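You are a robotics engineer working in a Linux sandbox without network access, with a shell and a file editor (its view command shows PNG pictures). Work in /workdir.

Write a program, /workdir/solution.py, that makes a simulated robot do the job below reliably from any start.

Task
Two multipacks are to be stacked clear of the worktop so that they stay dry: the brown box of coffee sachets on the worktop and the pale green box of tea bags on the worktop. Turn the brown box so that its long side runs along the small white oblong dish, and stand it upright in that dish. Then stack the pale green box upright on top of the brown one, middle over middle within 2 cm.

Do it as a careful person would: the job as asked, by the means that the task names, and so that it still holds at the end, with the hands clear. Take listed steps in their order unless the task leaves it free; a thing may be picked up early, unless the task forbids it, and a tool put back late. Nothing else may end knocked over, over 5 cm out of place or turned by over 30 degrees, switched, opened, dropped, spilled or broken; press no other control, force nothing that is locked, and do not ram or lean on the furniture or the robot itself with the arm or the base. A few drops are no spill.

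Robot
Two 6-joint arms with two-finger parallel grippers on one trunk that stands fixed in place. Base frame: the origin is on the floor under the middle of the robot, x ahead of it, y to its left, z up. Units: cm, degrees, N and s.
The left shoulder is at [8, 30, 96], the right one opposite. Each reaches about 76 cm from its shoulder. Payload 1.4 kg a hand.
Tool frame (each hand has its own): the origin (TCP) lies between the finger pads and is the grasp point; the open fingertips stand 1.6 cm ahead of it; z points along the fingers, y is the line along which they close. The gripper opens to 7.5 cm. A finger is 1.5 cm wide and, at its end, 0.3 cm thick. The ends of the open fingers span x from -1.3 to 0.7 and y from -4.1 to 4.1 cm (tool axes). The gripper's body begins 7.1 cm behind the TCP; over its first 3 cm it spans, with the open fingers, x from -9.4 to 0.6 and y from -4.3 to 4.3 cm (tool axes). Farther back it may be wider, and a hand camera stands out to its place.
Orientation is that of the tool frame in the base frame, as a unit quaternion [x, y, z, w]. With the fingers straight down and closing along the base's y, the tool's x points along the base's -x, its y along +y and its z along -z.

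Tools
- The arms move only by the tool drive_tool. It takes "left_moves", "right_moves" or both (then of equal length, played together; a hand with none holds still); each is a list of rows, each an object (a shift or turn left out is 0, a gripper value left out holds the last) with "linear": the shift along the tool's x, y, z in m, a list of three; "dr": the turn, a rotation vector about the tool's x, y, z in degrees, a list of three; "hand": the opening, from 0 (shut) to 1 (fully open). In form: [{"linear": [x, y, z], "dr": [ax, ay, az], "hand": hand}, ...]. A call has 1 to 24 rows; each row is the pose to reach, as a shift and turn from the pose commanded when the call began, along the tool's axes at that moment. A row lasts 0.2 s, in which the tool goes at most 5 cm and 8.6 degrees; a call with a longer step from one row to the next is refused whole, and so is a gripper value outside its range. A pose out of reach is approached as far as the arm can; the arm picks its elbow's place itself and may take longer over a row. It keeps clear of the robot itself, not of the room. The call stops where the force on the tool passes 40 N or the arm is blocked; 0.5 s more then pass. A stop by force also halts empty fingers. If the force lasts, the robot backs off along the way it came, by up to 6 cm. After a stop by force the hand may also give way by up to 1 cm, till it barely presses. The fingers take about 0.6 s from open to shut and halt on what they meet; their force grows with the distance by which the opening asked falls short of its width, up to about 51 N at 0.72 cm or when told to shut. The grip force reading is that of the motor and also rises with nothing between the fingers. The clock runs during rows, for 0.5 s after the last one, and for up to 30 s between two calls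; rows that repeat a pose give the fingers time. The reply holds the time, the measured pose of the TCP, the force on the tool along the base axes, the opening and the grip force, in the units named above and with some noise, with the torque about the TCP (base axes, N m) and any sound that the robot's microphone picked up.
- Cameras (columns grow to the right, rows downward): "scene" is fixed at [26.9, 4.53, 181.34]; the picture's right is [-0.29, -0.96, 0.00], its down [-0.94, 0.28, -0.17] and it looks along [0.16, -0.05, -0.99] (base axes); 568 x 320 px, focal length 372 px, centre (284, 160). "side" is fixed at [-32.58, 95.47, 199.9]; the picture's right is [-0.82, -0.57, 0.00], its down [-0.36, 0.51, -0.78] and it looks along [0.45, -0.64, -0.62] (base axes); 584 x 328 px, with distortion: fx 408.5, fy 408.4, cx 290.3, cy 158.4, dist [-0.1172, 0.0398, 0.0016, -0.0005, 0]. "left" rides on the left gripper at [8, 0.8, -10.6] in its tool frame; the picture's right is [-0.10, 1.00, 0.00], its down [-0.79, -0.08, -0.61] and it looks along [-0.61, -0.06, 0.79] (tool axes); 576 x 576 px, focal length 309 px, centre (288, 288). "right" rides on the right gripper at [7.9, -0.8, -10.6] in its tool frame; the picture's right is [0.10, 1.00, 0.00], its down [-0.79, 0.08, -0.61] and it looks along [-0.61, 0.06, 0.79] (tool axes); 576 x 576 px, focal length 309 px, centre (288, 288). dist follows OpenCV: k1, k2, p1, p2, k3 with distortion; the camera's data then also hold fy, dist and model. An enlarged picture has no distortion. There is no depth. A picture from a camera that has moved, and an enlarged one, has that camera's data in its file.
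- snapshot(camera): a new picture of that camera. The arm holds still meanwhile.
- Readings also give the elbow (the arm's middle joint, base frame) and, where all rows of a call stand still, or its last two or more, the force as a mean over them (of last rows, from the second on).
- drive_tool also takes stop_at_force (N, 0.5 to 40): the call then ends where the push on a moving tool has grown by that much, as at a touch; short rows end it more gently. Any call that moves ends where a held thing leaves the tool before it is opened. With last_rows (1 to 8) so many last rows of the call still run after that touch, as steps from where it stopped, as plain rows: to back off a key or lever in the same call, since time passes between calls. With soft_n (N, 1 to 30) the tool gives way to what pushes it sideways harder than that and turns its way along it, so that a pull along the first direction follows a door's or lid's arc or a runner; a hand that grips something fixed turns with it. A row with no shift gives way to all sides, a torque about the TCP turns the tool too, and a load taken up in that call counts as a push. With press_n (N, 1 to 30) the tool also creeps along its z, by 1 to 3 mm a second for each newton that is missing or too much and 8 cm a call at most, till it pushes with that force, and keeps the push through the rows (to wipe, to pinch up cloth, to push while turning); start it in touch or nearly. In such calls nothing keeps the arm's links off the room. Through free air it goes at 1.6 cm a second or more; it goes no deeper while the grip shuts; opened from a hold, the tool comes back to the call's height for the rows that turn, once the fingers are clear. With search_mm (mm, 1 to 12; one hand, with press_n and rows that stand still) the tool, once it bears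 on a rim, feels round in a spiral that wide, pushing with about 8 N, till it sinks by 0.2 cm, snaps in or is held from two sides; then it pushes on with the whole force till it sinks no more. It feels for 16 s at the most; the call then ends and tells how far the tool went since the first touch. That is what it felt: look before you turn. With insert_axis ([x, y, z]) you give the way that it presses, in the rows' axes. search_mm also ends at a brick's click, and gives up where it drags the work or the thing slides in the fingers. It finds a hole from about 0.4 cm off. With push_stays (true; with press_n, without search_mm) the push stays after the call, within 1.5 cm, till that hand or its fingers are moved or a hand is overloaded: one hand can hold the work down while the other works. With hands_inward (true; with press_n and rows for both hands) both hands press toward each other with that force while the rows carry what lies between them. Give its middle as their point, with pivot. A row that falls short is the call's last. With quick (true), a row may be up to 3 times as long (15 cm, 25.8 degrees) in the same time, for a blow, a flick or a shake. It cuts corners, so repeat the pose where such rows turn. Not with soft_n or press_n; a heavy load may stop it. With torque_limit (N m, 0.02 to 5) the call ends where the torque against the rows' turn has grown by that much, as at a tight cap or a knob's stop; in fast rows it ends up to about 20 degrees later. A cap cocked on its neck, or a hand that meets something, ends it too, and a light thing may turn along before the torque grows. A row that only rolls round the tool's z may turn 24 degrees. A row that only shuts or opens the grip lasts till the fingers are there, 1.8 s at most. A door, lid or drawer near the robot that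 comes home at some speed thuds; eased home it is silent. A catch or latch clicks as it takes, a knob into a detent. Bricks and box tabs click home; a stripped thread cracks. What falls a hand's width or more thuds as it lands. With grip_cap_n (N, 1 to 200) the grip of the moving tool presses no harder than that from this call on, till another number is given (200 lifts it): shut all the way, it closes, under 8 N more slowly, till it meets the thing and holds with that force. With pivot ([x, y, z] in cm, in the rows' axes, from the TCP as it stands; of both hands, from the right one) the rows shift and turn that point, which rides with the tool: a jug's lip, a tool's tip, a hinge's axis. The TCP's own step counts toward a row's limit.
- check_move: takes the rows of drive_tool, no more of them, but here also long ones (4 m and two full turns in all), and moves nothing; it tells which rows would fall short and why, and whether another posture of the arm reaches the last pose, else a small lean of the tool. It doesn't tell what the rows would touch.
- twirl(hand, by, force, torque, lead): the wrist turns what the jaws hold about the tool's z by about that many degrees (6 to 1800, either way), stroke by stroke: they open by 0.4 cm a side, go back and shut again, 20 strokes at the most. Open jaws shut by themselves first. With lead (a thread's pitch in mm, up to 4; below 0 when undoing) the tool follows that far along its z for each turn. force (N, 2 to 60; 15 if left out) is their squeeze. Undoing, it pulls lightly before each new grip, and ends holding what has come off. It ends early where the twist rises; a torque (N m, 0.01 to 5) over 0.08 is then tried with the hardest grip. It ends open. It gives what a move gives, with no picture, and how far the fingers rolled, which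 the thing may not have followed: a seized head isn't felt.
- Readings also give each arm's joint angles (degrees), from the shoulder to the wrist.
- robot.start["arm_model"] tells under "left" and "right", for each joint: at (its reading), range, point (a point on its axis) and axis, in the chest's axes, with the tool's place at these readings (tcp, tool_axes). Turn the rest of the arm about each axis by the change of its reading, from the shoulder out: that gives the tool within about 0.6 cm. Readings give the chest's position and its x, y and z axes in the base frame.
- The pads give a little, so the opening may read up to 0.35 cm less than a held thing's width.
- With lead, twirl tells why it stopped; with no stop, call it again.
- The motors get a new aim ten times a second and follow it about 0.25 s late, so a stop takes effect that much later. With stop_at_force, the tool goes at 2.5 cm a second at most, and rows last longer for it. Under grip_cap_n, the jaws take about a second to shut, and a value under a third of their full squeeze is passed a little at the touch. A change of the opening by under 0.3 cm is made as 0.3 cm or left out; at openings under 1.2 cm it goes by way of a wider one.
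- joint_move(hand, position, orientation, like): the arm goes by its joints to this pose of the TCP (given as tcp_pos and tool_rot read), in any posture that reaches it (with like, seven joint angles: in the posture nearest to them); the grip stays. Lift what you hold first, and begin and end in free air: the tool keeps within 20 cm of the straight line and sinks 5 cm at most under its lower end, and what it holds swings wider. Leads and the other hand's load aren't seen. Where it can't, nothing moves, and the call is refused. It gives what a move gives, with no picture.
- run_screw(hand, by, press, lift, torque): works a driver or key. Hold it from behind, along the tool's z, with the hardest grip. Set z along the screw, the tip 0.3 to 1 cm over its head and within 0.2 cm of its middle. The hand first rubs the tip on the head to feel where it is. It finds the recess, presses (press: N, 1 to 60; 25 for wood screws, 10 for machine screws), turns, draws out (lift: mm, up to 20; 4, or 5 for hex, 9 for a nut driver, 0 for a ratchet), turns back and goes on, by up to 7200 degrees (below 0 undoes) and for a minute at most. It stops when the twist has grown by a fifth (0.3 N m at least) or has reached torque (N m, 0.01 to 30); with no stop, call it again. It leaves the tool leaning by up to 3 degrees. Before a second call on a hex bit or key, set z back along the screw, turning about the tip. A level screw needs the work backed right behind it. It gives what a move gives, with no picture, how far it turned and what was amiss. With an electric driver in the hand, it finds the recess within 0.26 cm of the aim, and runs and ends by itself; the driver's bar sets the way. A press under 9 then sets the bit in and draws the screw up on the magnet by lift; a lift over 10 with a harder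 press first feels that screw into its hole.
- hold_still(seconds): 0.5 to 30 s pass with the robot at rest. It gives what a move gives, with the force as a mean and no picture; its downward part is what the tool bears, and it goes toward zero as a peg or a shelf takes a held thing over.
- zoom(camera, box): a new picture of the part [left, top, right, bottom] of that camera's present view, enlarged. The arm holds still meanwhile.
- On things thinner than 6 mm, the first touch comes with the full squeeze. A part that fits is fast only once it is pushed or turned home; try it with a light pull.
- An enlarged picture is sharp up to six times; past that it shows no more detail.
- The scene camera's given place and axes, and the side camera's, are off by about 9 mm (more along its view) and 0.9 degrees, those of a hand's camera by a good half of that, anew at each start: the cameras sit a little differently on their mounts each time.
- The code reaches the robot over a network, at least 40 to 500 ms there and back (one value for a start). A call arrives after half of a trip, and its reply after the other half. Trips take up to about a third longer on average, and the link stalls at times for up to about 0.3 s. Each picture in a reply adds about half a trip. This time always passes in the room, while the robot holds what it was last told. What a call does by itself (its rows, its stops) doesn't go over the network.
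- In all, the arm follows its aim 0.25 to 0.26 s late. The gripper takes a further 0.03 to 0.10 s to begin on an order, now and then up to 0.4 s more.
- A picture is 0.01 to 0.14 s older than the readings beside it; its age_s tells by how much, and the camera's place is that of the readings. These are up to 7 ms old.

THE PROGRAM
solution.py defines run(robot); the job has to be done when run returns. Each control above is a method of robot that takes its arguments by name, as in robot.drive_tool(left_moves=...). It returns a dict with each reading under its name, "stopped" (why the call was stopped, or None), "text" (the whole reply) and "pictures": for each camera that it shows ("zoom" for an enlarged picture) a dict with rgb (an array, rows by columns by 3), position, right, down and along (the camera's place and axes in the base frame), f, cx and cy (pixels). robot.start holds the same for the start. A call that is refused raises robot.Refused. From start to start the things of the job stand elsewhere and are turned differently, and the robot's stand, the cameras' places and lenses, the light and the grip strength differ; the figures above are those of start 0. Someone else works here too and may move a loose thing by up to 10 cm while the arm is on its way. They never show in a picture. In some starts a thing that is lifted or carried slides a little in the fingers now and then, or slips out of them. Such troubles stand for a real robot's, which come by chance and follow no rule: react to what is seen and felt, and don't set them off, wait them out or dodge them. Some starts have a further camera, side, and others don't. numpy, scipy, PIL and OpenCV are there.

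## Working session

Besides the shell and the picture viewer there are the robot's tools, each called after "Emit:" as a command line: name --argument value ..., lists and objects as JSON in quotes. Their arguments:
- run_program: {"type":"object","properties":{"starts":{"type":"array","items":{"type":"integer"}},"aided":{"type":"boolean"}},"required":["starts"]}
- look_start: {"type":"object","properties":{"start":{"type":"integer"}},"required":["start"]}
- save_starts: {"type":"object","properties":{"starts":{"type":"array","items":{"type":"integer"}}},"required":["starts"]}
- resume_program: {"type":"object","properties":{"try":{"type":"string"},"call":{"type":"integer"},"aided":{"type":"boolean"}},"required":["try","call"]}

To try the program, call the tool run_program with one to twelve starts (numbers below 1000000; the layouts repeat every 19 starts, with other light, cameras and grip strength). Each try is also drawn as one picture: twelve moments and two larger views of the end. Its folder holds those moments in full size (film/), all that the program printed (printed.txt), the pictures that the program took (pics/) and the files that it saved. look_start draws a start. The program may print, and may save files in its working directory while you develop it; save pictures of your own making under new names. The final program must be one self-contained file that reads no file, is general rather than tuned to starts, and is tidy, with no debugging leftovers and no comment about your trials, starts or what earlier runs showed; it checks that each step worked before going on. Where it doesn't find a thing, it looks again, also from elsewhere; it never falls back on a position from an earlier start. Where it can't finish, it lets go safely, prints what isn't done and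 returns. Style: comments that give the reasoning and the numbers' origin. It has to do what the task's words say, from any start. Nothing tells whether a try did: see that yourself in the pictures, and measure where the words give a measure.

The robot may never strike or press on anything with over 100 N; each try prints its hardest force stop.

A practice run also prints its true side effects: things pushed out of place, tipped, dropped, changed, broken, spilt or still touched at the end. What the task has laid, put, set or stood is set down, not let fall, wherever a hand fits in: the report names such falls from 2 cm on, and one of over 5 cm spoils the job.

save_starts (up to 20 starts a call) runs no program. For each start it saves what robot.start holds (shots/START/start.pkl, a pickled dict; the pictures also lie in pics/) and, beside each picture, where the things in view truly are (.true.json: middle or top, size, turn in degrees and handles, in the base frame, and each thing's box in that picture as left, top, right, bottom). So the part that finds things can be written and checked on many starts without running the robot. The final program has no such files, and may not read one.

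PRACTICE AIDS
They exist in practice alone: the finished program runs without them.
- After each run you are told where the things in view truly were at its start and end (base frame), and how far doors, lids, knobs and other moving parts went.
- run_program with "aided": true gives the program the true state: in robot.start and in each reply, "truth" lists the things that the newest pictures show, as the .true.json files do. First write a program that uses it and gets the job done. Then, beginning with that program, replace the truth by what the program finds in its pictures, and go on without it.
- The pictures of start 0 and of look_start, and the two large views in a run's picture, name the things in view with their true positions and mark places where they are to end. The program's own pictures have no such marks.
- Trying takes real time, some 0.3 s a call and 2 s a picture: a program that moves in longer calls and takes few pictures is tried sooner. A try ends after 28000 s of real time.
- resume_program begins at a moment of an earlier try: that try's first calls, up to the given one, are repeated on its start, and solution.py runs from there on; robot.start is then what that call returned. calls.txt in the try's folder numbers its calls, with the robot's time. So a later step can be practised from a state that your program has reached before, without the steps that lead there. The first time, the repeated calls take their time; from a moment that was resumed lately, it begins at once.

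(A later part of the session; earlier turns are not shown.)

```bash
cd /workdir/dev; cat p1_geom.py p2_plan.py
```

```text
import itertools
from contextlib import suppress

import cv2
import numpy as np
from scipy.spatial import ConvexHull
from scipy.spatial.transform import Rotation

# Lengths are in cm and angles in degrees. A pose is a 4 x 4 matrix in the base frame.
# A thing's pose has its origin in the middle of its foot, x along its long side, z up.
SIZE = {"brown": np.array([7.5, 4.5, 13.0]),
        "green": np.array([7.5, 4.5, 13.0]),
        "dish": np.array([11.0, 8.0, 1.6])}
TITLE = {"brown": "the brown box", "green": "the green box", "dish": "the dish"}
SUPPORT = {"brown": "dish", "green": "brown"}
BOX_HEIGHT = 13.0
DISH_FLOOR = 0.4        # the dish's floor over the worktop
WORKTOP = 80.0          # nominal height; each thing's own foot is measured
CEILING = 137.0         # 7 cm under the wall cupboards
OPEN = 7.5              # the jaws' full opening
UP = np.array([0.0, 0.0, 1.0])


class Trouble(Exception):
    """A step cannot be done as planned."""


# ---------------------------------------------------------------- poses

def pose(position=(0, 0, 0), rotation=np.eye(3)):
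    T = np.eye(4)
    T[:3, :3], T[:3, 3] = rotation, position
    return T


def turn(vector):
    return Rotation.from_rotvec(vector, degrees=True).as_matrix()


def turn_vector(rotation):
    return Rotation.from_matrix(rotation).as_rotvec(degrees=True)


def upright(position, yaw):
    return pose(position, turn(UP * yaw))


def yaw_of(T):
    return np.degrees(np.arctan2(T[1, 0], T[0, 0]))


def lean_of(T):
    return np.degrees(np.arccos(np.clip(T[2, 2], -1, 1)))


def skew(a, b):
    """Angle between two long sides, which have no front or back."""
    return (a - b + 90) % 180 - 90


def raised(T, height):
    return pose(UP * height) @ T


def backed(T, distance):
    return T @ pose((0, 0, -distance))


def apply(T, points):
    return points @ np.swapaxes(T[..., :3, :3], -1, -2) + T[..., None, :3, 3]


def inverse(T):
    return np.linalg.inv(T)


def gap(A, B):
    """Distance and angle between two poses."""
    return (np.linalg.norm(A[:3, 3] - B[:3, 3]),
            np.linalg.norm(turn_vector(A[:3, :3].T @ B[:3, :3])))


def hand_axes(heading, tilt):
    """Jaws closing level, fingers swung from straight down toward `heading` by `tilt`."""
    return turn(UP * heading) @ turn([0, 180 - tilt, 0])


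def between(A, B, shares):
    """Poses on the straight way from A to B."""
    shares = np.asarray(shares, float)[:, None]
    way = np.tile(np.eye(4), (len(shares), 1, 1))
    way[:, :3, :3] = A[:3, :3] @ turn(shares * turn_vector(A[:3, :3].T @ B[:3, :3]))
    way[:, :3, 3] = A[:3, 3] + shares * (B[:3, 3] - A[:3, 3])
    return way


def sampled(waypoints):
    """Poses at most 2 cm and 8 degrees apart along a chain of waypoints."""
    parts = [waypoints[0][None]]
    for A, B in zip(waypoints, waypoints[1:]):
        distance, angle = gap(A, B)
        count = int(max(distance / 2, angle / 8)) + 1
        parts.append(between(A, B, np.arange(1, count + 1) / count))
    return np.concatenate(parts)


def box_distance(points, T, size):
    """Signed distance of points from a box that stands at pose T."""
    local = (points - T[:3, 3]) @ T[:3, :3] - UP * size[2] / 2
    excess = np.abs(local) - size / 2
    return np.linalg.norm(np.maximum(excess, 0), axis=-1) + np.minimum(excess.max(axis=-1), 0)


# ---------------------------------------------------------------- the arms

def hand_balls(width):
    """The hand as balls (x, y, z, radius) in the tool frame.

    Fingers, body and camera follow the robot's data; the finger slides stand out
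    to about 7.5 cm a side.
    """
    balls = [(8, 0, -10.6, 2.2), (5, 0, -11.3, 1.2), (2, 0, -12, 1.2),
             (-4.4, 0, -12, 3.4), (-4.4, 0, -16.6, 3.6)]
    balls += [(x, y, -8.7, 1.6) for x in (-8, -4.4, -0.9) for y in (-6, -3, 0, 3, 6)]
    for side in (-1, 1):
        balls += [(x, side * (width / 2 + y), z, radius) for x, y, z, radius in (
            (-0.3, 0.5, 1.0, 0.7), (-0.7, 0.8, -1.0, 1.0), (-0.8, 1.2, -3.2, 1.4),
            (-3.0, 1.1, -3.4, 1.3), (-1.0, 1.6, -5.8, 1.7), (-4.4, 1.6, -5.8, 1.7))]
    return np.array(balls, float)


class Arm:
    """Kinematics and outline of one arm, with its latest readings."""

    HAND = hand_balls(OPEN)

    def __init__(self, name, start):
        self.name = name
        model = start["arm_model"][name]
        points = np.array(model["point"]) + start["chest position"]
        tcp = np.array(model["tcp"]) + start["chest position"]
        axes = np.array(model["tool_axes"])
        self.base = np.array([*points[0, :2], points[1, 2]])
        self.shoulder_out = np.linalg.norm(points[1] - self.base)
        self.upper = np.linalg.norm(points[3] - points[1])
        self.fore = np.linalg.norm(points[4] - points[3])
        # The last two axes meet in the wrist point, which is fixed in the tool frame.
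        on_roll, on_swing = axes @ (points[6] - tcp), axes @ (points[5] - tcp)
        self.wrist = np.array([on_roll[0], 0.0, on_swing[2]])
        self.link = np.linalg.norm(tcp + self.wrist @ axes - points[4])
        cosine = (points[3] - points[1]) @ (points[4] - points[3]) / (self.upper * self.fore)
        self.straight = model["at"][3] - np.degrees(np.arccos(cosine))
        self.ranges = np.array(model["range"])[[0, 1, 3, 4, 5, 6]]
        self.error = np.eye(4)      # true tool pose in the read one, as the cameras find it
        self.read(start)
        self.home = self.reading

    @property
    def tool(self):
        return self.reading @ self.error

    def read(self, reply):
        self.reading = pose(reply[f"{self.name}_tcp_pos"],
                            Rotation.from_quat(reply[f"{self.name}_tool_rot"]).as_matrix())
        self.width = reply[f"{self.name}_width"]

    def solve(self, poses):
        """Closed-form posture for tool poses: joint angles, joint places and the margin.

        The margin is the least angle left to any joint's stop; 1 cm of unused reach
        counts as 5 degrees.
        """
        poses = np.reshape(poses, (-1, 4, 4))
        x, z = poses[:, :3, 0], poses[:, :3, 2]
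        wrist = apply(poses, self.wrist[None])[:, 0]
        yaw = np.arctan2(*(wrist - self.base)[:, 1::-1].T)
        out = np.stack([np.cos(yaw), np.sin(yaw), 0 * yaw], 1)
        across = np.cross(UP, out)
        swing = np.clip((z * across).sum(1), -0.9999, 0.9999)
        link = (z - swing[:, None] * across) / np.sqrt(1 - swing ** 2)[:, None]
        motor = np.cross(across, link)
        roll = np.arctan2((np.cross(motor, x) * z).sum(1), (motor * x).sum(1))
        shoulder = self.base + self.shoulder_out * out
        pitch_joint = wrist - self.link * link
        ahead, above = ((pitch_joint - shoulder) * out).sum(1), (pitch_joint - shoulder)[:, 2]
        span = np.hypot(ahead, above)
        bend = np.arccos(np.clip((span ** 2 - self.upper ** 2 - self.fore ** 2)
                                 / (2 * self.upper * self.fore), -1, 1))
        lift = np.arctan2(ahead, above) - np.arctan2(self.fore * np.sin(bend),
                                                     self.upper + self.fore * np.cos(bend))
        elbow = shoulder + self.upper * (np.sin(lift)[:, None] * out + np.cos(lift)[:, None] * UP)
        pitch = np.arctan2((link * out).sum(1), link[:, 2]) % (2 * np.pi)
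        angles = np.degrees([yaw, lift, bend, pitch - lift - bend, np.arcsin(swing), roll]).T
        angles += [0, 0, self.straight, -self.straight, 90, 0]
        margin = np.minimum(angles - self.ranges[:, 0], self.ranges[:, 1] - angles).min(1)
        margin = np.minimum(margin, 5 * (self.upper + self.fore - span))
        return dict(angles=angles, margin=margin, shoulder=shoulder, elbow=elbow, across=across,
                    pitch_joint=pitch_joint, wrist=wrist, motor=motor)

    def margin(self, poses):
        return self.solve(poses)["margin"]

    def balls(self, poses, width=OPEN):
        """Centres (pose, ball, xyz) and radii of balls that cover the arm."""
        poses = np.reshape(poses, (-1, 4, 4))
        joints = self.solve(poses)
        links = [a + share * (b - a) for share in (0.2, 0.4, 0.6, 0.8, 1.0) for a, b in
                 ((joints["shoulder"], joints["elbow"]), (joints["elbow"], joints["pitch_joint"]))]
        links.append(joints["wrist"] - 6 * joints["motor"])
        centres = np.concatenate([apply(poses, hand_balls(width)[:, :3]), np.stack(links, 1)], 1)
        return centres, np.concatenate([self.HAND[:, 3], np.full(len(links), 4.3)])


# ---------------------------------------------------------------- planning

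STAND_OFF = 10.0        # fingertips 3 cm short of a box that they are about to grip
HOVER = 3.5             # a carried box's foot over its goal: clears the 1.2 cm rim after a slide
MIN_MARGIN = 5.0        # joint room kept for the corrections that the cameras ask for
MIN_ROOM = 1.5          # to other things: a hand is placed to about 1 cm once it has looked
REGRIP_COST = 4.0       # an extra move weighs as much as a tight one
OUTLINE = np.array([(x, y, z) for x in (-0.5, 0, 0.5) for y in (-0.5, 0.5)
                    for z in (0, 0.5, 1)])


class Planner:
    """Chooses grips, paths and viewpoints among the things as they were last seen.

    `caution` (up to 1) scales the room that is kept to the things and to the joints' stops.
    """

    def __init__(self, arms, things, spots, failed, caution):
        self.arms, self.things, self.spots, self.failed = arms, things, spots, failed
        self.caution = caution
        # Only the floor plan round the robot and the spots where things have stood is known
        # to be free; walls and the kettle lie outside it.
        corners = [spot[:2] for spot in spots]
        for arm in arms:
            corners += [*arm.balls(arm.home)[0][0, :, :2], arm.base[:2] * [-2, 1.4]]
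        self.hull = ConvexHull(corners).equations

    def other(self, arm):
        return next(a for a in self.arms if a is not arm)

    def outside(self, points):
        return (points[..., :2] @ self.hull[:, :2].T + self.hull[:, 2]).max(-1)

    def room(self, arm, poses, skip=(), load=None, rival=None):
        """The least free distance along `poses`, for the arm and a load (name, pose in hand)."""
        centres, radii = arm.balls(poses)
        # 12 cm round the things is taken to be free of anything tall; the trunk reaches to x = 12.
        rooms = [20 - 8 * self.caution - self.outside(centres) - radii,
                 centres[..., 2] - radii - WORKTOP + 1, CEILING + 4 - centres[..., 2] - radii,
                 centres[:, :len(arm.HAND), 0] - 14]
        if load:
            outline = apply(poses @ load[1], OUTLINE * SIZE[load[0]])
            centres = np.concatenate([centres, outline], 1)
            radii = np.concatenate([radii, np.full(len(OUTLINE), -1.0)])
            skip = (*skip, load[0])
        rooms += [box_distance(centres, T, SIZE[name]) - radii
                  for name, T in self.things.items() if name not in skip]
        if rival is not None:
            theirs, their_radii = self.other(arm).balls(rival)
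            theirs, their_radii = theirs.reshape(-1, 3), np.tile(their_radii, len(theirs))
            mine = centres.reshape(-1, 3)
            squares = (mine ** 2).sum(1)[:, None] + (theirs ** 2).sum(1) - 2 * mine @ theirs.T
            rooms.append((np.sqrt(np.maximum(squares, 0)) - their_radii).min(1)
                         - np.tile(radii, len(centres)))
        return min(r.min() for r in rooms)

    def best_way(self, arm, ways, enough=3.5, **obstacles):
        """The first way with room and reach to spare, or else the roomiest: (room, way)."""
        best = (-np.inf, None)
        for way in ways:
            poses = sampled(way)
            margins = arm.margin(poses)
            if margins.min() < min(2.0, margins[0] - 0.5):
                continue
            room = self.room(arm, poses, **obstacles)
            if room >= min(enough, self.room(arm, poses[[0, -1]], **obstacles) - 0.3):
                return room, way
            best = max(best, (room, way), key=lambda option: option[0])
        return best

    def free_way(self, arm, start, end):
        """A way for the empty hand, straight or by higher and nearer poses; None if blocked."""
        rest = lookouts(arm)[0]
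        escapes = [[[], [raised(backed(T, 3), 4)], [raised(backed(T, 3), 10)], [raised(T, 16)],
                    [backed(T, 8)]] for T in (start, end)]
        options = [[start, *a, *via, *b, end] for via in ([], [rest], [raised(rest, 6)])
                   for a in escapes[0] for b in escapes[1]]
        options.sort(key=lambda way: sum(gap(A, B)[0] + 3 for A, B in zip(way, way[1:])))
        room, way = self.best_way(arm, options, rival=self.other(arm).reading)
        # A hand that starts close to something may still leave, if it gets no closer.
        tight = self.room(arm, start[None], rival=self.other(arm).reading) - 0.3
        return way if room > min(0.5, tight) else None

    def carry_way(self, arm, name, grip, start, end, rival=None):
        """Poses that take the gripped box from `start` to `end`, as low as is safe: (room, way)."""
        over_all = WORKTOP + 1 + BOX_HEIGHT + HOVER
        ways = []
        for height in (max(start[2, 3], end[2, 3]), max(over_all, end[2, 3])):
            for leave, arrive in ((0.6, 1), (0.4, 1), (0.2, 1), (0, 1), (0.3, 0.7)):
                middle = between(start, end, (leave, arrive))
                middle[:, 2, 3] = height
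                ways.append([T @ grip for T in (start, *middle, end)])
        room, way = self.best_way(arm, ways, load=(name, inverse(grip)), rival=rival)
        return room, [T @ inverse(grip) for T in way or ()]

    def grips(self):
        """Tool poses in a box's frame, each with a cost.

        Only the 4.5 cm side fits the jaws. A grip over the middle takes no twist from the
        weight, and 3.5 cm under the top leaves some hold after a slide. A flat hand has to
        grip higher, as its camera hangs under it.
        """
        for heading, tilt, short in itertools.product((0, 180), range(-20, 90, 5), (0, 1.5)):
            height = np.interp(tilt, (65, 80), (9.5, 11.0))
            grip = upright((0, 0, 0), heading) @ pose((-short, 0, height), hand_axes(0, tilt))
            yield grip, abs(tilt - 50) / 30 + short / 2

    def reach_cost(self, arm, name, tool, clear):
        """What it costs to hold the box at `tool` and to be `clear` of it; infinite if impossible."""
        poses = np.array([tool, *between(tool, clear, (0.5, 1)), raised(tool, HOVER)])
        margin = arm.margin(poses).min()
        if margin < MIN_MARGIN * self.caution:
            return np.inf
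        room = self.room(arm, poses, skip=(name,))
        if room < MIN_ROOM * self.caution:
            return np.inf
        return max(0, 18 - margin) / 8 + max(0, 4.5 - room)

    def leaving_cost(self, arm, name, tool):
        return min(self.reach_cost(arm, name, tool, end) + rank / 5
                   for rank, end in enumerate(exits(tool)))

    def way_out(self, arm, skip):
        """The pose to which an open hand best withdraws from where it is."""
        def merit(end):
            poses = between(arm.tool, end, (0.4, 0.7, 1))
            return min(self.room(arm, poses, skip), 3) + min(arm.margin(poses).min(), 10) / 4
        return max(exits(arm.tool), key=merit)

    def rest(self, arm, swing=0, tilt=38):
        """The nearest lookout that leaves a hand's width round the arm, or else the roomiest."""
        poses = [T for T in lookouts(arm, swing, tilt) if arm.margin(T)[0] > 2] or lookouts(arm)
        return max(poses, key=lambda T: min(self.room(arm, T[None]), 8))

    def transfers(self, name, source, goals, most=6):
        """The cheapest few ways to move a box to one of `goals` (pose, cost) in one grip."""
        options = []
        for arm, (grip, cost) in itertools.product(self.arms, self.grips()):
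            cost += self.reach_cost(arm, name, source @ grip, backed(source @ grip, STAND_OFF))
            if cost == np.inf:
                continue
            cost += 2 * sum(who is arm and np.dot(gap(T, source @ grip), (1, 0.25)) < 4
                            for who, T in self.failed)
            margins = arm.margin(np.array([raised(goal @ grip, HOVER) for goal, _ in goals]))
            options += [(cost + extra, margin, arm, grip, goal)
                        for (goal, extra), margin in zip(goals, margins) if margin > 0]
        options.sort(key=lambda option: option[0] + max(0, 18 - option[1]) / 8)
        found = []
        for cost, _, arm, grip, goal in options:
            cost += self.leaving_cost(arm, name, goal @ grip)
            if cost == np.inf:
                continue
            room, way = self.carry_way(arm, name, grip, raised(source, HOVER), raised(goal, HOVER))
            if room > MIN_ROOM * self.caution:
                found.append(dict(cost=cost + max(0, 3 - room), name=name, arm=arm, grip=grip,
                                  source=source, goal=goal, way=way))
                if len(found) == most:
                    break
        return sorted(found, key=lambda plan: plan["cost"])

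    def goals(self, name):
        """Poses in which the box counts as placed, each with a cost."""
        if name == "brown":
            dish = self.things["dish"]
            return [(dish @ upright(UP * DISH_FLOOR, yaw), 0.0) for yaw in (0, 180)]
        # The task leaves the upper box's turn free; in line with the lower one it stands best.
        brown = self.things["brown"]
        return [(brown @ upright(UP * BOX_HEIGHT, yaw), abs(skew(yaw, 0)) / 12)
                for yaw in range(0, 360, 15)]

    def stands(self, name):
        """Poses on spots of the worktop where things have stood and that are free now."""
        spots = []
        for spot in reversed(self.spots):
            taken = [T[:3, 3] for other, T in self.things.items() if other != name]
            if (spot[2] < WORKTOP + 1 and all(np.linalg.norm(spot - p) > 10.5 for p in taken)
                    and all(np.linalg.norm(spot - p) > 2 for p in spots)):
                spots.append(spot)
        box = self.things[name]
        return [(upright(spot, yaw_of(box) + yaw),
                 abs(yaw) / 60 + np.linalg.norm(spot - box[:3, 3]) / 10)
                for spot in spots for yaw in range(-90, 91, 15)]

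    def asides(self, name):
        """Poses a box's length farther from the dish, on the worktop between the things."""
        box, dish = self.things[name], self.things["dish"]
        stops = [upright(box[:3, 3] + SIZE[name][0] * turn(UP * bearing)[:, 0], yaw_of(box) + yaw)
                 for bearing in range(0, 360, 30) for yaw in range(-60, 61, 20)]
        return [(T, gap(T, box)[1] / 60 - gap(T, dish)[0] / 2) for T in stops
                if gap(T, dish)[0] > gap(box, dish)[0] + 3 and self.outside(T[:3, 3]) < 2
                and T[0, 3] > min(spot[0] for spot in self.spots)]

    def route(self, name, later):
        """The move to the goal, or the first of two where a new grip on the way is safer.

        The move to the goal is made among the things as the planner `later` has them.
        """
        source, goals = self.things[name], later.goals(name)
        options = [(plan["cost"], dict(plan, final=True))
                   for plan in later.transfers(name, source, goals)[:1]]
        # Where the box stands, the worktop is known to be flat and free, so it is turned there;
        # only if nothing else works is it also brought part of the way.
        for share in (0, 0.25, 0.5):
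            if options and (share or options[0][0] < REGRIP_COST):
                break
            place = source[:3, 3] + share * (goals[0][0][:3, 3] - source[:3, 3]) * [1, 1, 0]
            for yaw in range(-90, 91, 15):
                stop = upright(place, yaw_of(source) + yaw)
                first = self.transfers(name, source, [(stop, abs(yaw) / 200)], most=2)
                second = later.transfers(name, stop, goals, most=2) if first else []
                if second:
                    cost = REGRIP_COST + first[0]["cost"] / 2 + second[0]["cost"]
                    options.append((cost, dict(first[0], final=False)))
        return min(options, key=lambda option: option[0])[1] if options else None

    def shift(self, name, stands):
        """The best move of a box to one of these passing places, if there is any."""
        plans = self.transfers(name, self.things[name], stands) if stands else []
        return dict(plans[0], final=False) if plans else None

    def next_move(self, brown_is_placed):
        """The plan for what is to be moved next; None if no grip will do."""
        if brown_is_placed:
            return self.route("green", self)
        if self.things["green"][2, 3] > WORKTOP + BOX_HEIGHT / 2:
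            # The lower box has to be set right, so the upper one comes off first.
            return self.shift("green", self.stands("green"))
        # In the dish, the brown box may stand just where the hand has to be for the green one.
        # The green one is then turned or moved aside first, while it can still be reached.
        later = Planner(self.arms, dict(self.things, brown=self.goals("brown")[0][0]),
                        self.spots, self.failed, self.caution)
        upper = self.route("green", later)
        if upper and not upper["final"]:
            return upper
        lower = self.route("brown", self)
        if not (upper and lower) and gap(self.things["green"], self.things["dish"])[0] < 14:
            return self.shift("green", self.asides("green")) or lower
        return lower if upper or self.caution < 1 else None

    def delivery(self, name, arm, goals):
        """A plan for the box that the arm holds already, to the best of `goals` within reach."""
        source = self.things[name]
        grip = inverse(source) @ arm.tool
        start = upright(source[:3, 3], yaw_of(source))
        options = [(extra + self.leaving_cost(arm, name, goal @ grip), goal) for goal, extra in goals]
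        for cost, goal in sorted(options, key=lambda option: option[0]):
            room, way = self.carry_way(arm, name, grip, start, raised(goal, HOVER))
            if cost < np.inf and room > self.caution:
                return dict(name=name, arm=arm, grip=grip, source=source, goal=goal, way=way)
        return None

    def viewpoint(self, plan, avoid=()):
        """A pose from which the idle hand's camera watches the box being set down."""
        worker, watcher = plan["arm"], self.other(plan["arm"])
        goal, grip = plan["goal"], plan["grip"]
        ends = [plan["source"] @ grip, goal @ grip]
        swept = np.concatenate([sampled(plan["way"])[::2] @ grip, ends,
                                [backed(T, STAND_OFF) for T in ends], [worker.reading]])
        # The view should take in the carried box and the whole of what it is set on.
        low = WORKTOP - goal[2, 3]
        marks = apply(goal, np.array([(x, y, z) for x in (-4.5, 4.5) for y in (-3, 3)
                                      for z in (low, 0, HOVER + 6)]))
        aim = marks.mean(0)
        blockers, radii = worker.balls(raised(goal @ grip, HOVER))
        bystanders = [name for name, T in self.things.items()
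                      if name != plan["name"] and gap(T, goal)[0] > 5 - low]
        options = []
        for bearing, distance, slope, glance in itertools.product(
                range(-150, 151, 10), (30, 35, 40, 46), (22, 30, 38, 46, 54), (-15, 0, 15)):
            sight = hand_axes(bearing, 90 - slope)[:, 2]
            eye = aim - distance * sight
            # The picture is free of the fingers from 5 degrees under the tool's z to 29 over it.
            axes = hand_axes(bearing + glance, 90 - slope - 12)
            tool = pose(eye - axes @ Arm.HAND[0, :3], axes)
            corner_on = abs(abs(skew(bearing, yaw_of(goal))) - 60)
            span = 5 + 1.6 * np.ptp(marks[:, 2]) * np.cos(np.radians(slope))
            cost = (abs(distance - max(33, span)) / 10 + abs(slope - 42) / 20 + abs(glance) / 30
                    + corner_on / 60)
            options.append((cost, tool, eye))
        margins = watcher.margin(np.array([tool for _, tool, _ in options]))
        best = (np.inf, None)
        for (cost, tool, eye), margin in sorted(zip(options, margins), key=lambda o: o[0][0]):
            if cost >= best[0]:
                break
            if margin < 8 or any(gap(tool, T)[0] < 8 for T in avoid):
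                continue
            hidden = behind_balls(eye, marks, blockers[0], radii)
            for name in bystanders:
                hidden |= behind_box(eye, marks, self.things[name], SIZE[name] + 2)
            cost += 8 * hidden.mean()
            if cost < best[0]:
                room = self.room(watcher, tool[None], rival=swept)
                if room > 4:
                    best = min(best, (cost + max(0, 8 - room) / 2, tool), key=lambda o: o[0])
        return self.rest(watcher) if best[1] is None else best[1]


def exits(tool):
    """Ways off a box that keep the fingers in their plane: straight back, or more steeply."""
    return backed(tool, STAND_OFF), raised(backed(tool, 4), 6), raised(tool, 8)


def lookouts(arm, swing=0, tilt=38):
    """Poses above and beside the things, with the camera facing the room between the arms."""
    side = np.sign(arm.base[1])
    return [pose((x, side * y, z), hand_axes(-side * (48 + swing), tilt))
            for x, y, z in ((36, 25, 107), (35, 30, 110), (34, 35, 114), (34, 40, 117))]


def behind_balls(eye, points, centres, radii):
    """Which points are hidden from the eye by one of the balls."""
    rays = points - eye
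    share = np.clip(rays @ (centres - eye).T / (rays ** 2).sum(1)[:, None], 0, 1)
    nearest = eye + share[..., None] * rays[:, None]
    return (np.linalg.norm(nearest - centres, axis=-1) < radii).any(1)


def behind_box(eye, points, T, size):
    """Which points are hidden from the eye by a box that stands at pose T."""
    origin = (eye - T[:3, 3]) @ T[:3, :3] - UP * size[2] / 2
    rays = (points - eye) @ T[:3, :3] + 1e-9
    near, far = np.sort([(-size / 2 - origin) / rays, (size / 2 - origin) / rays], axis=0)
    enter, leave = near.max(1), far.min(1)
    return (enter < leave) & (enter < 1) & (leave > 0)
```

```bash
cd /workdir/dev; cat p3_vision.py
```

```text
# ---------------------------------------------------------------- vision
#
# The cameras are read up to 6 degrees off, which is 3 cm at the things. So the things'
# outlines and print are fitted to the pictures together with the cameras' own poses: known
# sizes and upright walls pin the cameras down, and what is used afterwards are relative places.

# The print, measured on the boxes' faces: left, right, bottom, top, and how much lighter
# than the card that block is on the brown and on the green box (grey levels). A bar code blurs
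# to the grey of the green card, so the narrow faces are read with green weighted up.
PLAIN, GREENED = (1 / 3, 1 / 3, 1 / 3), (-1, 3, -1)
WIDE_PRINT = [(-4.0, 4.0, -1.0, 1.3, 75, -160),     # foot band
              (1.0, 3.4, 0.3, 1.0, 45, -95),        # weight
              (-2.0, 2.0, 1.6, 2.6, 135, -10),      # saucer
              (-1.3, 1.3, 2.1, 5.0, 175, 20),       # cup
              (1.3, 2.3, 3.2, 4.7, 120, 15),        # handle
              (-1.3, 1.3, 5.0, 5.8, 50, -50),       # drink
              (-2.8, 2.8, 7.2, 7.9, 65, -55),       # subtitle
              (-3.0, 2.9, 8.4, 10.3, 110, -90),     # title
              (-0.8, -0.3, 8.4, 10.3, 0, -90),      # the gap between its words, on the brown box
              (-0.3, 0.2, 8.4, 10.3, 110, 0),       # and on the green one
              (-3.1, 0.3, 11.5, 12.1, 80, -60)]     # brand
NARROW_PRINT = [(-1.8, 1.8, 1.0, 3.6, 180, -20),    # label
                (-1.5, 1.5, 1.5, 3.4, 115, -105),   # bar code
                (-1.8, 1.5, 5.2, 12.0, 40, -25)]    # small print
PRINT_BLUR = 0.3        # letters merge into blocks


def print_faces(name):
    """Points 0.4 cm apart on a box's four sides, with the print's shade and its slope."""
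    faces = []
    for k, blocks in enumerate((NARROW_PRINT, WIDE_PRINT) * 2):
        normal, across, _ = turn(UP * 90 * k).T
        depth, width = SIZE[name][[k % 2, 1 - k % 2]]
        u, z = np.meshgrid((np.arange(width * 10) + 0.5) / 10 - width / 2,
                           (np.arange(BOX_HEIGHT * 10) + 0.5) / 10)
        sketch = np.zeros(u.shape)
        for left, right, bottom, top, *shades in blocks:
            sketch[(left < u) & (u < right) & (bottom < z) & (z < top)] = shades[name == "green"]
        sketch = cv2.GaussianBlur(sketch, (0, 0), 10 * PRINT_BLUR)
        # The hand's shadow falls on a narrow face's upper half and drowns its small print.
        last_row = -3 if blocks is WIDE_PRINT else 70
        u, z, shades, up, right = (values[4:last_row:4, 4:-3:4].reshape(-1, 1)
                                   for values in (u, z, sketch, *np.gradient(sketch, 0.1)))
        faces.append(dict(normal=normal, points=normal * depth / 2 + u * across + z * UP,
                          shades=shades[:, 0], slopes=right * across + up * UP, worth=width / 7.5,
                          mix=PLAIN if blocks is WIDE_PRINT else GREENED))
    return faces


def prism_edges(foot, top, height, spacing=0.6):
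    """Points on a convex prism's edges: place, direction and both faces' normals."""
    foot = np.column_stack([foot, np.zeros(len(foot))])
    top = np.column_stack([top, np.full(len(top), height)])
    ahead = np.roll(np.arange(len(foot)), -1)
    walls = np.cross(foot[ahead] - foot, top - foot)
    edges = []
    for i, j in enumerate(ahead):
        edges += [(foot[i], foot[j], walls[i], -UP), (top[i], top[j], walls[i], UP),
                  (foot[j], top[j], walls[i], walls[j])]
    rows = []
    for a, b, one, other in edges:
        length = np.linalg.norm(b - a)
        count = max(1, round(length / spacing))
        rows += [(a + (k + 0.5) / count * (b - a), (b - a) / length, one, other)
                 for k in range(count)]
    return np.swapaxes(rows, 0, 1)


def oblong(size, radius=0.0, inset=0.0):
    """Corners of an oblong, anticlockwise; rounded ones are cut into three chords."""
    steps = (0, 30, 60, 90) if radius else (0,)
    return np.array([(size[:2] / 2 - radius) * signs + (radius - inset) * turn(UP * angle)[:2, 0]
                     for k, signs in enumerate(((1, 1), (-1, 1), (-1, -1), (1, -1)))
                     for angle in 90 * k + np.array(steps)])


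FACES = {"brown": print_faces("brown"), "green": print_faces("green"), "dish": []}
EDGES = {name: prism_edges(oblong(SIZE[name]), oblong(SIZE[name]), BOX_HEIGHT)
         for name in ("brown", "green")}
EDGES["dish"] = prism_edges(oblong(SIZE["dish"], 1.3, 0.15), oblong(SIZE["dish"], 1.3),
                            SIZE["dish"][2])


def ramp(values, zero, one):
    return np.clip((values - zero) / (one - zero), 0, 1)


def colour_maps(rgb):
    """For each thing, how much each pixel looks like it (0 to 1).

    Colours are log ratios to green, which shade leaves alone, taken against the tiles' white.
    The limits enclose the things' colours from deep shade to full light.
    """
    smooth = cv2.GaussianBlur(rgb.astype(np.float32), (0, 0), 0.8) + 4
    light = smooth.mean(-1)
    red, blue = np.moveaxis(np.log(smooth[..., ::2] / smooth[..., 1:2]), -1, 0)
    tiles = ((light > 110) & (smooth.max(-1) < 252) & (np.abs(red - blue) < 0.25)
             & (np.abs(red + blue) < 0.14))
    if tiles.sum() > 500:
        red, blue = red - np.median(red[tiles]), blue - np.median(blue[tiles])
    warmth, greenness = red - blue, -(red + blue) / 2
    redness = red / np.maximum(warmth, 0.01)      # 0 is yellow, 1 is red
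    brown = (ramp(warmth, 0.15, 0.27) * ramp(warmth * light, 7, 14)
             * ramp(redness, 0.13, 0.23) * ramp(redness, 0.82, 0.7))
    # The card is pale and its print deep green; their mirror image in the worktop is neither.
    green = (ramp(greenness, 0.035, 0.07) * ramp(abs(warmth + greenness / 2 - 0.1), 0.22, 0.13)
             * np.maximum(ramp(light, 32, 55), ramp(greenness * light, 9, 14)))
    # The dish keeps some 12 levels more red than blue even in shade; the worktop is bluish.
    tint, greyish = warmth * light, ramp(abs(greenness - warmth / 5), 0.075, 0.05)
    cream = ramp(light, 30, 50) * ramp(tint, 1, 6) * ramp(tint, 34, 24)
    white = ramp(light, 50, 85) * ramp(warmth, -0.08, -0.02) * ramp(tint, 45, 32)
    # Full light bleaches both the dish and the pale green to the white of the tiles.
    return dict(brown=brown, green=np.maximum(green, 0.5 * ramp(light, 238, 250)),
                dish=greyish * np.maximum(cream, 0.5 * white))


class Link:
    """A frame to be fitted, which carries a camera or a thing at `mount`.

    It is expected at a pose on its parent; `spread` tells how far off that may be, along and
    about its own axes.
    """

    def __init__(self, expected, spread, mount=np.eye(4), parent=None):
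        self.expected, self.spread = expected, np.array(spread, float)
        self.mount, self.parent = mount, parent
        self.set(np.zeros(6))

    def set(self, change):
        self.change = change
        self.local = self.expected @ pose(change[:3], turn(change[3:]))

    @property
    def frame(self):
        return self.parent.frame @ self.local if self.parent else self.local

    @property
    def pose(self):
        return self.frame @ self.mount

    def chain(self):
        return [self, *self.parent.chain()] if self.parent else [self]


class View:
    """One picture, its camera's link, and the arms and fingers that block its sight."""

    def __init__(self, name, picture, link, arms, fingers=()):
        self.name, self.link = name, link
        # How far things may show from where they are expected: what the camera's likely turn
        # makes of half a metre, and a little for the thing itself.
        self.reach = 1.6 + 0.9 * link.spread[3]
        balls = [arm.balls(arm.tool, arm.width) for arm in arms]
        self.blockers = (np.concatenate([centres[0] for centres, _ in balls]),
                         np.concatenate([radii for _, radii in balls]) + 0.5)
        self.focal = picture["f"]
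        self.centre = np.array([picture["cx"], picture["cy"]]) - 0.5
        rgb = picture["rgb"].astype(np.float32)
        # The root evens out the contrast between light and dark parts.
        self.rgb = np.sqrt(cv2.GaussianBlur(rgb, (0, 0), 0.6) + 8)
        self.blurs = {}
        self.greys = {mix: rgb @ np.float32(mix) for mix in (PLAIN, GREENED)}
        self.maps = {name: cv2.GaussianBlur(colour, (0, 0), 0.5)
                     for name, colour in colour_maps(rgb).items()}
        self.whole = np.zeros(rgb.shape[:2], np.float32)
        self.whole[3:-3, 3:-3] = 1
        self.unfingered = self.whole.copy()
        for corners in fingers:
            pixels = self.project(apply(inverse(link.mount), corners))
            cv2.fillConvexPoly(self.unfingered, cv2.convexHull(pixels.astype(np.int32)), 0)

    def project(self, local):
        return self.focal * local[..., :2] / np.maximum(local[..., 2:], 0.5) + self.centre

    def blurred(self, mix, sigma):
        level = round(2 * np.log2(np.clip(sigma, 0.7, 12)))
        if (mix, level) not in self.blurs:
            self.blurs[mix, level] = cv2.GaussianBlur(self.greys[mix], (0, 0), 2 ** (level / 2))
        return self.blurs[mix, level]

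    def between_fingers(self, T):
        return np.linalg.norm(T[:3, 3] + 10 * T[:3, 2] - self.link.frame[:3, 3]) < 5

    def clear(self, T):
        """Where in the picture a thing could show: the fingers hide all but a box between them."""
        return self.whole if self.between_fingers(T) else self.unfingered

    def sight(self, T, points, directions, others):
        """For points on lines of a thing: pixels, the lines' normals there, depths, and if seen."""
        camera = self.link.pose
        local = apply(inverse(camera) @ T, points)
        pixels = self.project(local)
        along = self.project(apply(inverse(camera) @ T, points + 0.05 * directions)) - pixels
        normals = along[:, ::-1] * [1, -1] / (np.linalg.norm(along, axis=1)[:, None] + 1e-9)
        world, eye = apply(T, points), camera[:3, 3]
        seen = (local[:, 2] > 3) & ~behind_balls(eye, world, *self.blockers)
        for name, other in others:
            seen &= ~behind_box(eye, world, other, SIZE[name] + [0.2, 0.2, -0.1])
        return pixels, normals, local[:, 2], seen

    def outline(self, name, T, others):
        """The points on a thing's silhouette that nothing hides, with outward normals."""
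        points, directions, one, other = EDGES[name]
        rays = apply(inverse(T), self.link.pose[None, :3, 3]) - points
        rim = ((one * rays).sum(1) > 0) != ((other * rays).sum(1) > 0)
        if not rim.any():
            return points[rim], None, None, None, 1
        pixels, normals, depths, seen = self.sight(T, points[rim], directions[rim], others)
        normals *= np.sign(((pixels - pixels.mean(0)) * normals).sum(1))[:, None]
        if self.between_fingers(T):
            seen &= points[rim, 2] < BOX_HEIGHT - 1.5       # the top is lost in the hand's shadow
        return points[rim][seen], pixels[seen], normals[seen], depths[seen], rim.sum()

    def faces(self, name, T):
        """The printed faces that are turned to the camera, each with a suitably blurred picture."""
        eye = apply(inverse(T), self.link.pose[None, :3, 3])[0]
        for face in FACES[name]:
            ray = eye - face["points"].mean(0)
            distance = np.linalg.norm(ray)
            squareness = ray @ face["normal"] / distance
            if squareness > 0.3:
                sigma = PRINT_BLUR * self.focal / distance * squareness ** 0.7
                yield face, self.blurred(face["mix"], sigma)


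def lookup(image, pixels, border=cv2.BORDER_CONSTANT):
    """The image's values at (..., 2) pixel places; by default zero outside it."""
    flat = pixels.reshape(len(pixels), -1, 2).astype(np.float32)
    values = cv2.remap(image, flat, None, cv2.INTER_LINEAR, borderMode=border)
    return values.reshape(pixels.shape[:-1] + image.shape[2:])


def levelled(values, heights):
    """Shades less their mean and their trend up the face, which are the light's doing."""
    heights = (heights - heights.mean()) / (np.std(heights) * np.sqrt(len(heights)) + 1e-9)
    return values - values.mean(0) - np.multiply.outer(heights, heights @ values)


def compare_print(face, chosen, greys):
    """How much of a face's pattern the chosen points hold; the pattern; and the greys like it."""
    heights = face["points"][:, 2]
    pattern, greys = levelled(face["shades"][chosen], heights[chosen]), levelled(greys, heights[chosen])
    part = np.sum(pattern ** 2) / np.sum(levelled(face["shades"], heights) ** 2)
    return face["worth"] * part, pattern, greys * np.std(pattern) / (np.std(greys, axis=0) + 1)


def best_shifts(view, name, T, others, reach):
    """Slide the thing over the picture by up to `reach` cm; returns three (score, pose) peaks.

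    The score is how much more its colour shows just inside the outline than outside,
    averaged with how well its print correlates.
    """
    points, pixels, normals, depths, total = view.outline(name, T, others)
    if len(points) < 12:
        return [(0.0, T)]
    scale, clear = view.focal / depths.mean(), view.clear(T)
    steps = np.arange(-reach, reach + 0.01, 0.4)
    shifts = np.stack(np.meshgrid(steps, steps), -1).reshape(-1, 2)
    inside, outside = ((pixels + side * scale * normals)[::2, None] + shifts * scale
                       for side in (-0.4, 0.4))
    shown = lookup(clear, inside) * lookup(clear, outside) * 2 / total
    contrast = lookup(view.maps[name], inside) - 0.8 * lookup(view.maps[name], outside)
    borne, shown = (contrast * shown).sum(0), shown.sum(0)
    for face, grey in view.faces(name, T):
        pixels, _, _, seen = view.sight(T, face["points"][::2], UP, others)
        seen &= lookup(clear, pixels) > 0.99
        if seen.sum() > 12:
            greys = lookup(grey, pixels[seen, None] + shifts * scale, cv2.BORDER_REPLICATE)
            part, pattern, greys = compare_print(face, 2 * np.flatnonzero(seen), greys)
            borne += 2 * part * (pattern @ greys) / (pattern @ pattern + 1)
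            shown += 2 * part
    scores = borne / np.maximum(shown, 0.3) * (1 - 0.1 * (shifts ** 2).sum(1) / reach ** 2)
    peaks = []
    for _ in range(3):
        shift = shifts[scores.argmax()]
        peaks.append((scores.max(), pose(view.link.pose[:3, :2] @ shift) @ T))
        scores[np.linalg.norm(shifts - shift, axis=1) < 1.5] = 0
    return peaks


def match_outline(view, name, T, others, reach):
    """Match outline points with edges up to `reach` cm along their normals."""
    points, pixels, normals, depths, total = view.outline(name, T, others)
    shown = lookup(view.clear(T), pixels) > 0.99 if len(points) else []
    if np.sum(shown) < 12:
        return
    points, pixels, normals, depths = points[shown], pixels[shown], normals[shown], depths[shown]
    scale = view.focal / depths.mean()
    half, band = int(max(2.5, reach * scale)) + 1, int(np.clip(0.25 * scale, 2, 5))
    offsets = np.arange(-half - band, half + band + 1)
    sideways = np.linspace(-0.24, 0.24, 5)[:, None] * scale * normals[:, None, ::-1] * [1, -1]
    strips = (pixels[:, None] + offsets[:, None] * normals[:, None])[:, :, None] + sideways[:, None]
    rgb, colour = lookup(view.rgb, strips).mean(2), lookup(view.maps[name], strips).mean(2)
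    middle = np.arange(band, len(offsets) - band)
    step = np.linalg.norm(rgb[:, middle + 1] - rgb[:, middle - 1], axis=-1)
    inside, outside = (np.mean([colour[:, middle + side * k] for k in range(1, band + 1)], 0)
                       for side in (-1, 1))
    peaks = (step >= np.roll(step, 1, 1)) & (step > np.roll(step, -1, 1))
    peaks[:, [0, -1]] = False
    peaks &= lookup(view.clear(T), strips[:, middle, 2]) > 0.99
    scores = (peaks * (0.35 * inside + 0.65 * np.maximum(inside - outside, 0))
              * step / (step + 0.8) * (1 - 0.4 * (offsets[middle] / half) ** 2))
    best, rows = np.clip(scores.argmax(1), 1, len(middle) - 2), np.arange(len(points))
    before, peak, after = (step[rows, best + k] for k in (-1, 0, 1))
    fraction = np.clip((after - before) / (2 * (2 * peak - before - after) + 1e-6), -0.5, 0.5)
    found, strength = offsets[middle][best] + fraction, scores[rows, best]
    # An edge is good to about a pixel, and to no better than a millimetre on the thing.
    noise = np.hypot(1.0, 0.1 * view.focal / depths)
    # An edge with the thing's own colour beyond it is no outline of it.
    agrees = (strength > 0.1) & (np.abs(found) < 1.5 * noise) & (outside[rows, best] < 0.75)
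    yield (len(points) / total, agrees.sum() / total, points, normals,
           (pixels * normals).sum(1) + found, noise, ramp(strength, 0.05, 0.4))


def match_print(view, name, T, others):
    """Match the print's edges: a shade that is off tells how far, by the print's slope there."""
    for face, grey in view.faces(name, T):
        points, slopes = face["points"], face["slopes"]
        steepness = np.linalg.norm(slopes, axis=1) + 1e-6
        uphill = slopes / steepness[:, None]
        pixels, normals, depths, seen = view.sight(T, points, np.cross(uphill, face["normal"]), others)
        seen &= lookup(view.clear(T), pixels) > 0.99
        if seen.sum() < 25:
            continue
        part, pattern, greys = compare_print(face, seen, lookup(grey, pixels[seen]))
        likeness = ramp(pattern @ greys / (pattern @ pattern + 1), 0.35, 0.75)
        slips = np.clip((pattern - greys) / steepness[seen], -0.6, 0.6)
        ends = view.project(apply(inverse(view.link.pose) @ T,
                                  points[seen] + slips[:, None] * uphill[seen]))
        weights = likeness * ramp(part, 0.05, 0.25) * ramp(steepness[seen] / steepness.max(), 0.1, 0.8)
        used = np.flatnonzero(seen)[weights > 0]
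        yield (part, part * likeness, points[used], normals[used],
               (ends[weights > 0] * normals[used]).sum(1),
               np.hypot(1.0, 0.15 * view.focal / depths[used]), 0.7 * weights[weights > 0])


def find_match(view, name, T, others, reach):
    """A thing's lines as the picture has them, or None if it is out of sight.

    `shown` is how much of the thing should show and `borne` how much of that does; a whole
    outline and a whole wide face count 1 each.
    """
    parts = [*match_outline(view, name, T, others, reach), *match_print(view, name, T, others)]
    if not parts:
        return None
    shown, borne, *rows = zip(*parts)
    match = dict(zip(("points", "normals", "targets", "noise", "weights"), map(np.concatenate, rows)))
    return dict(match, view=view, shown=sum(shown), borne=sum(borne),
                support=sum(borne) / (sum(shown) + 1e-6))


def adjust(links, matches, tolerance=1.0):
    """Robust least squares for `links`, given pairs of a thing's link and its match."""
    slot = {link: slice(6 * k, 6 * k + 6) for k, link in enumerate(links)}
    stiffness = np.concatenate([link.spread ** -2.0 for link in links])
    for _ in range(3):
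        normal = np.diag(stiffness)
        pull = stiffness * np.concatenate([link.change for link in links])
        for thing, match in matches:
            view, normals = match["view"], match["normals"]
            camera = view.link.pose
            world = apply(thing.pose, match["points"])
            local = apply(inverse(camera), world)
            miss = ((view.project(local) * normals).sum(1) - match["targets"]) / match["noise"]
            slope = np.column_stack([normals, -(normals * local[:, :2]).sum(1) / local[:, 2]])
            slope = slope @ camera[:3, :3].T * (view.focal / local[:, 2] / match["noise"])[:, None]
            jacobian = np.zeros((len(miss), len(stiffness)))
            for chain, sign in ((thing.chain(), 1), (view.link.chain(), -1)):
                for link in filter(slot.__contains__, chain):
                    origin, axes = link.frame[:3, 3], link.frame[:3, :3]
                    lever = np.radians(np.cross(world - origin, slope))
                    jacobian[:, slot[link]] += sign * np.hstack([slope @ axes, lever @ axes])
            weights = match["weights"] / (1 + (miss / tolerance) ** 2)
            normal += jacobian.T @ (jacobian * weights[:, None])
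            pull += jacobian.T @ (miss * weights)
        step = np.linalg.solve(normal, pull)
        for link in links:
            link.set(link.change - step[slot[link]])


def refine(view, name, T, others):
    """Fit one thing to one picture from a rough pose; returns (pose, match)."""
    link = Link(T, (1, 1, 1, 3, 3, 5))
    for reach, tolerance in ((0.9, 4), (0.7, 2.5), (0.5, 1.5), (0.3, 1)):
        match = find_match(view, name, link.pose, others, reach)
        if match:
            adjust([link], [(link, match)], tolerance)
    return link.pose, find_match(view, name, link.pose, others, 0.3)


def spot(view, name, rough, others):
    """Refine rough (score, pose) pairs in turn, and yield the (pose, match) pairs that hold up."""
    for score, guess in rough:
        if score > 0.2:
            T, match = refine(view, name, guess, others)
            if trusted(match):
                yield T, match


def trusted(match, support=0.6):
    return match is not None and match["support"] >= support and match["borne"] >= 0.25


def camera_pose(picture):
    axes = np.array([picture["right"], picture["down"], picture["along"]]).T
    return pose(picture["position"], Rotation.from_matrix(axes).as_matrix())


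def finger_corners(width):
    """The hand's own fingers and body as convex sets of points in the tool frame."""
    parts = [np.array([(x, y, z) for x in (-9.4, 1) for y in (-8, 8) for z in (-6.6, -9)])]
    for side in (-1, 1):
        parts.append(np.array([(x, side * (width / 2 + y), z) for x, y, z in (
            (1.0, -0.3, 1.9), (-1.4, -0.3, 1.9), (1.0, 0.7, 1.9), (-1.4, 0.7, 1.9),
            (1.0, -0.3, -7), (-7, -0.3, -7), (1.0, 4.2, -7), (-7, 4.2, -7))]))
    return parts
```

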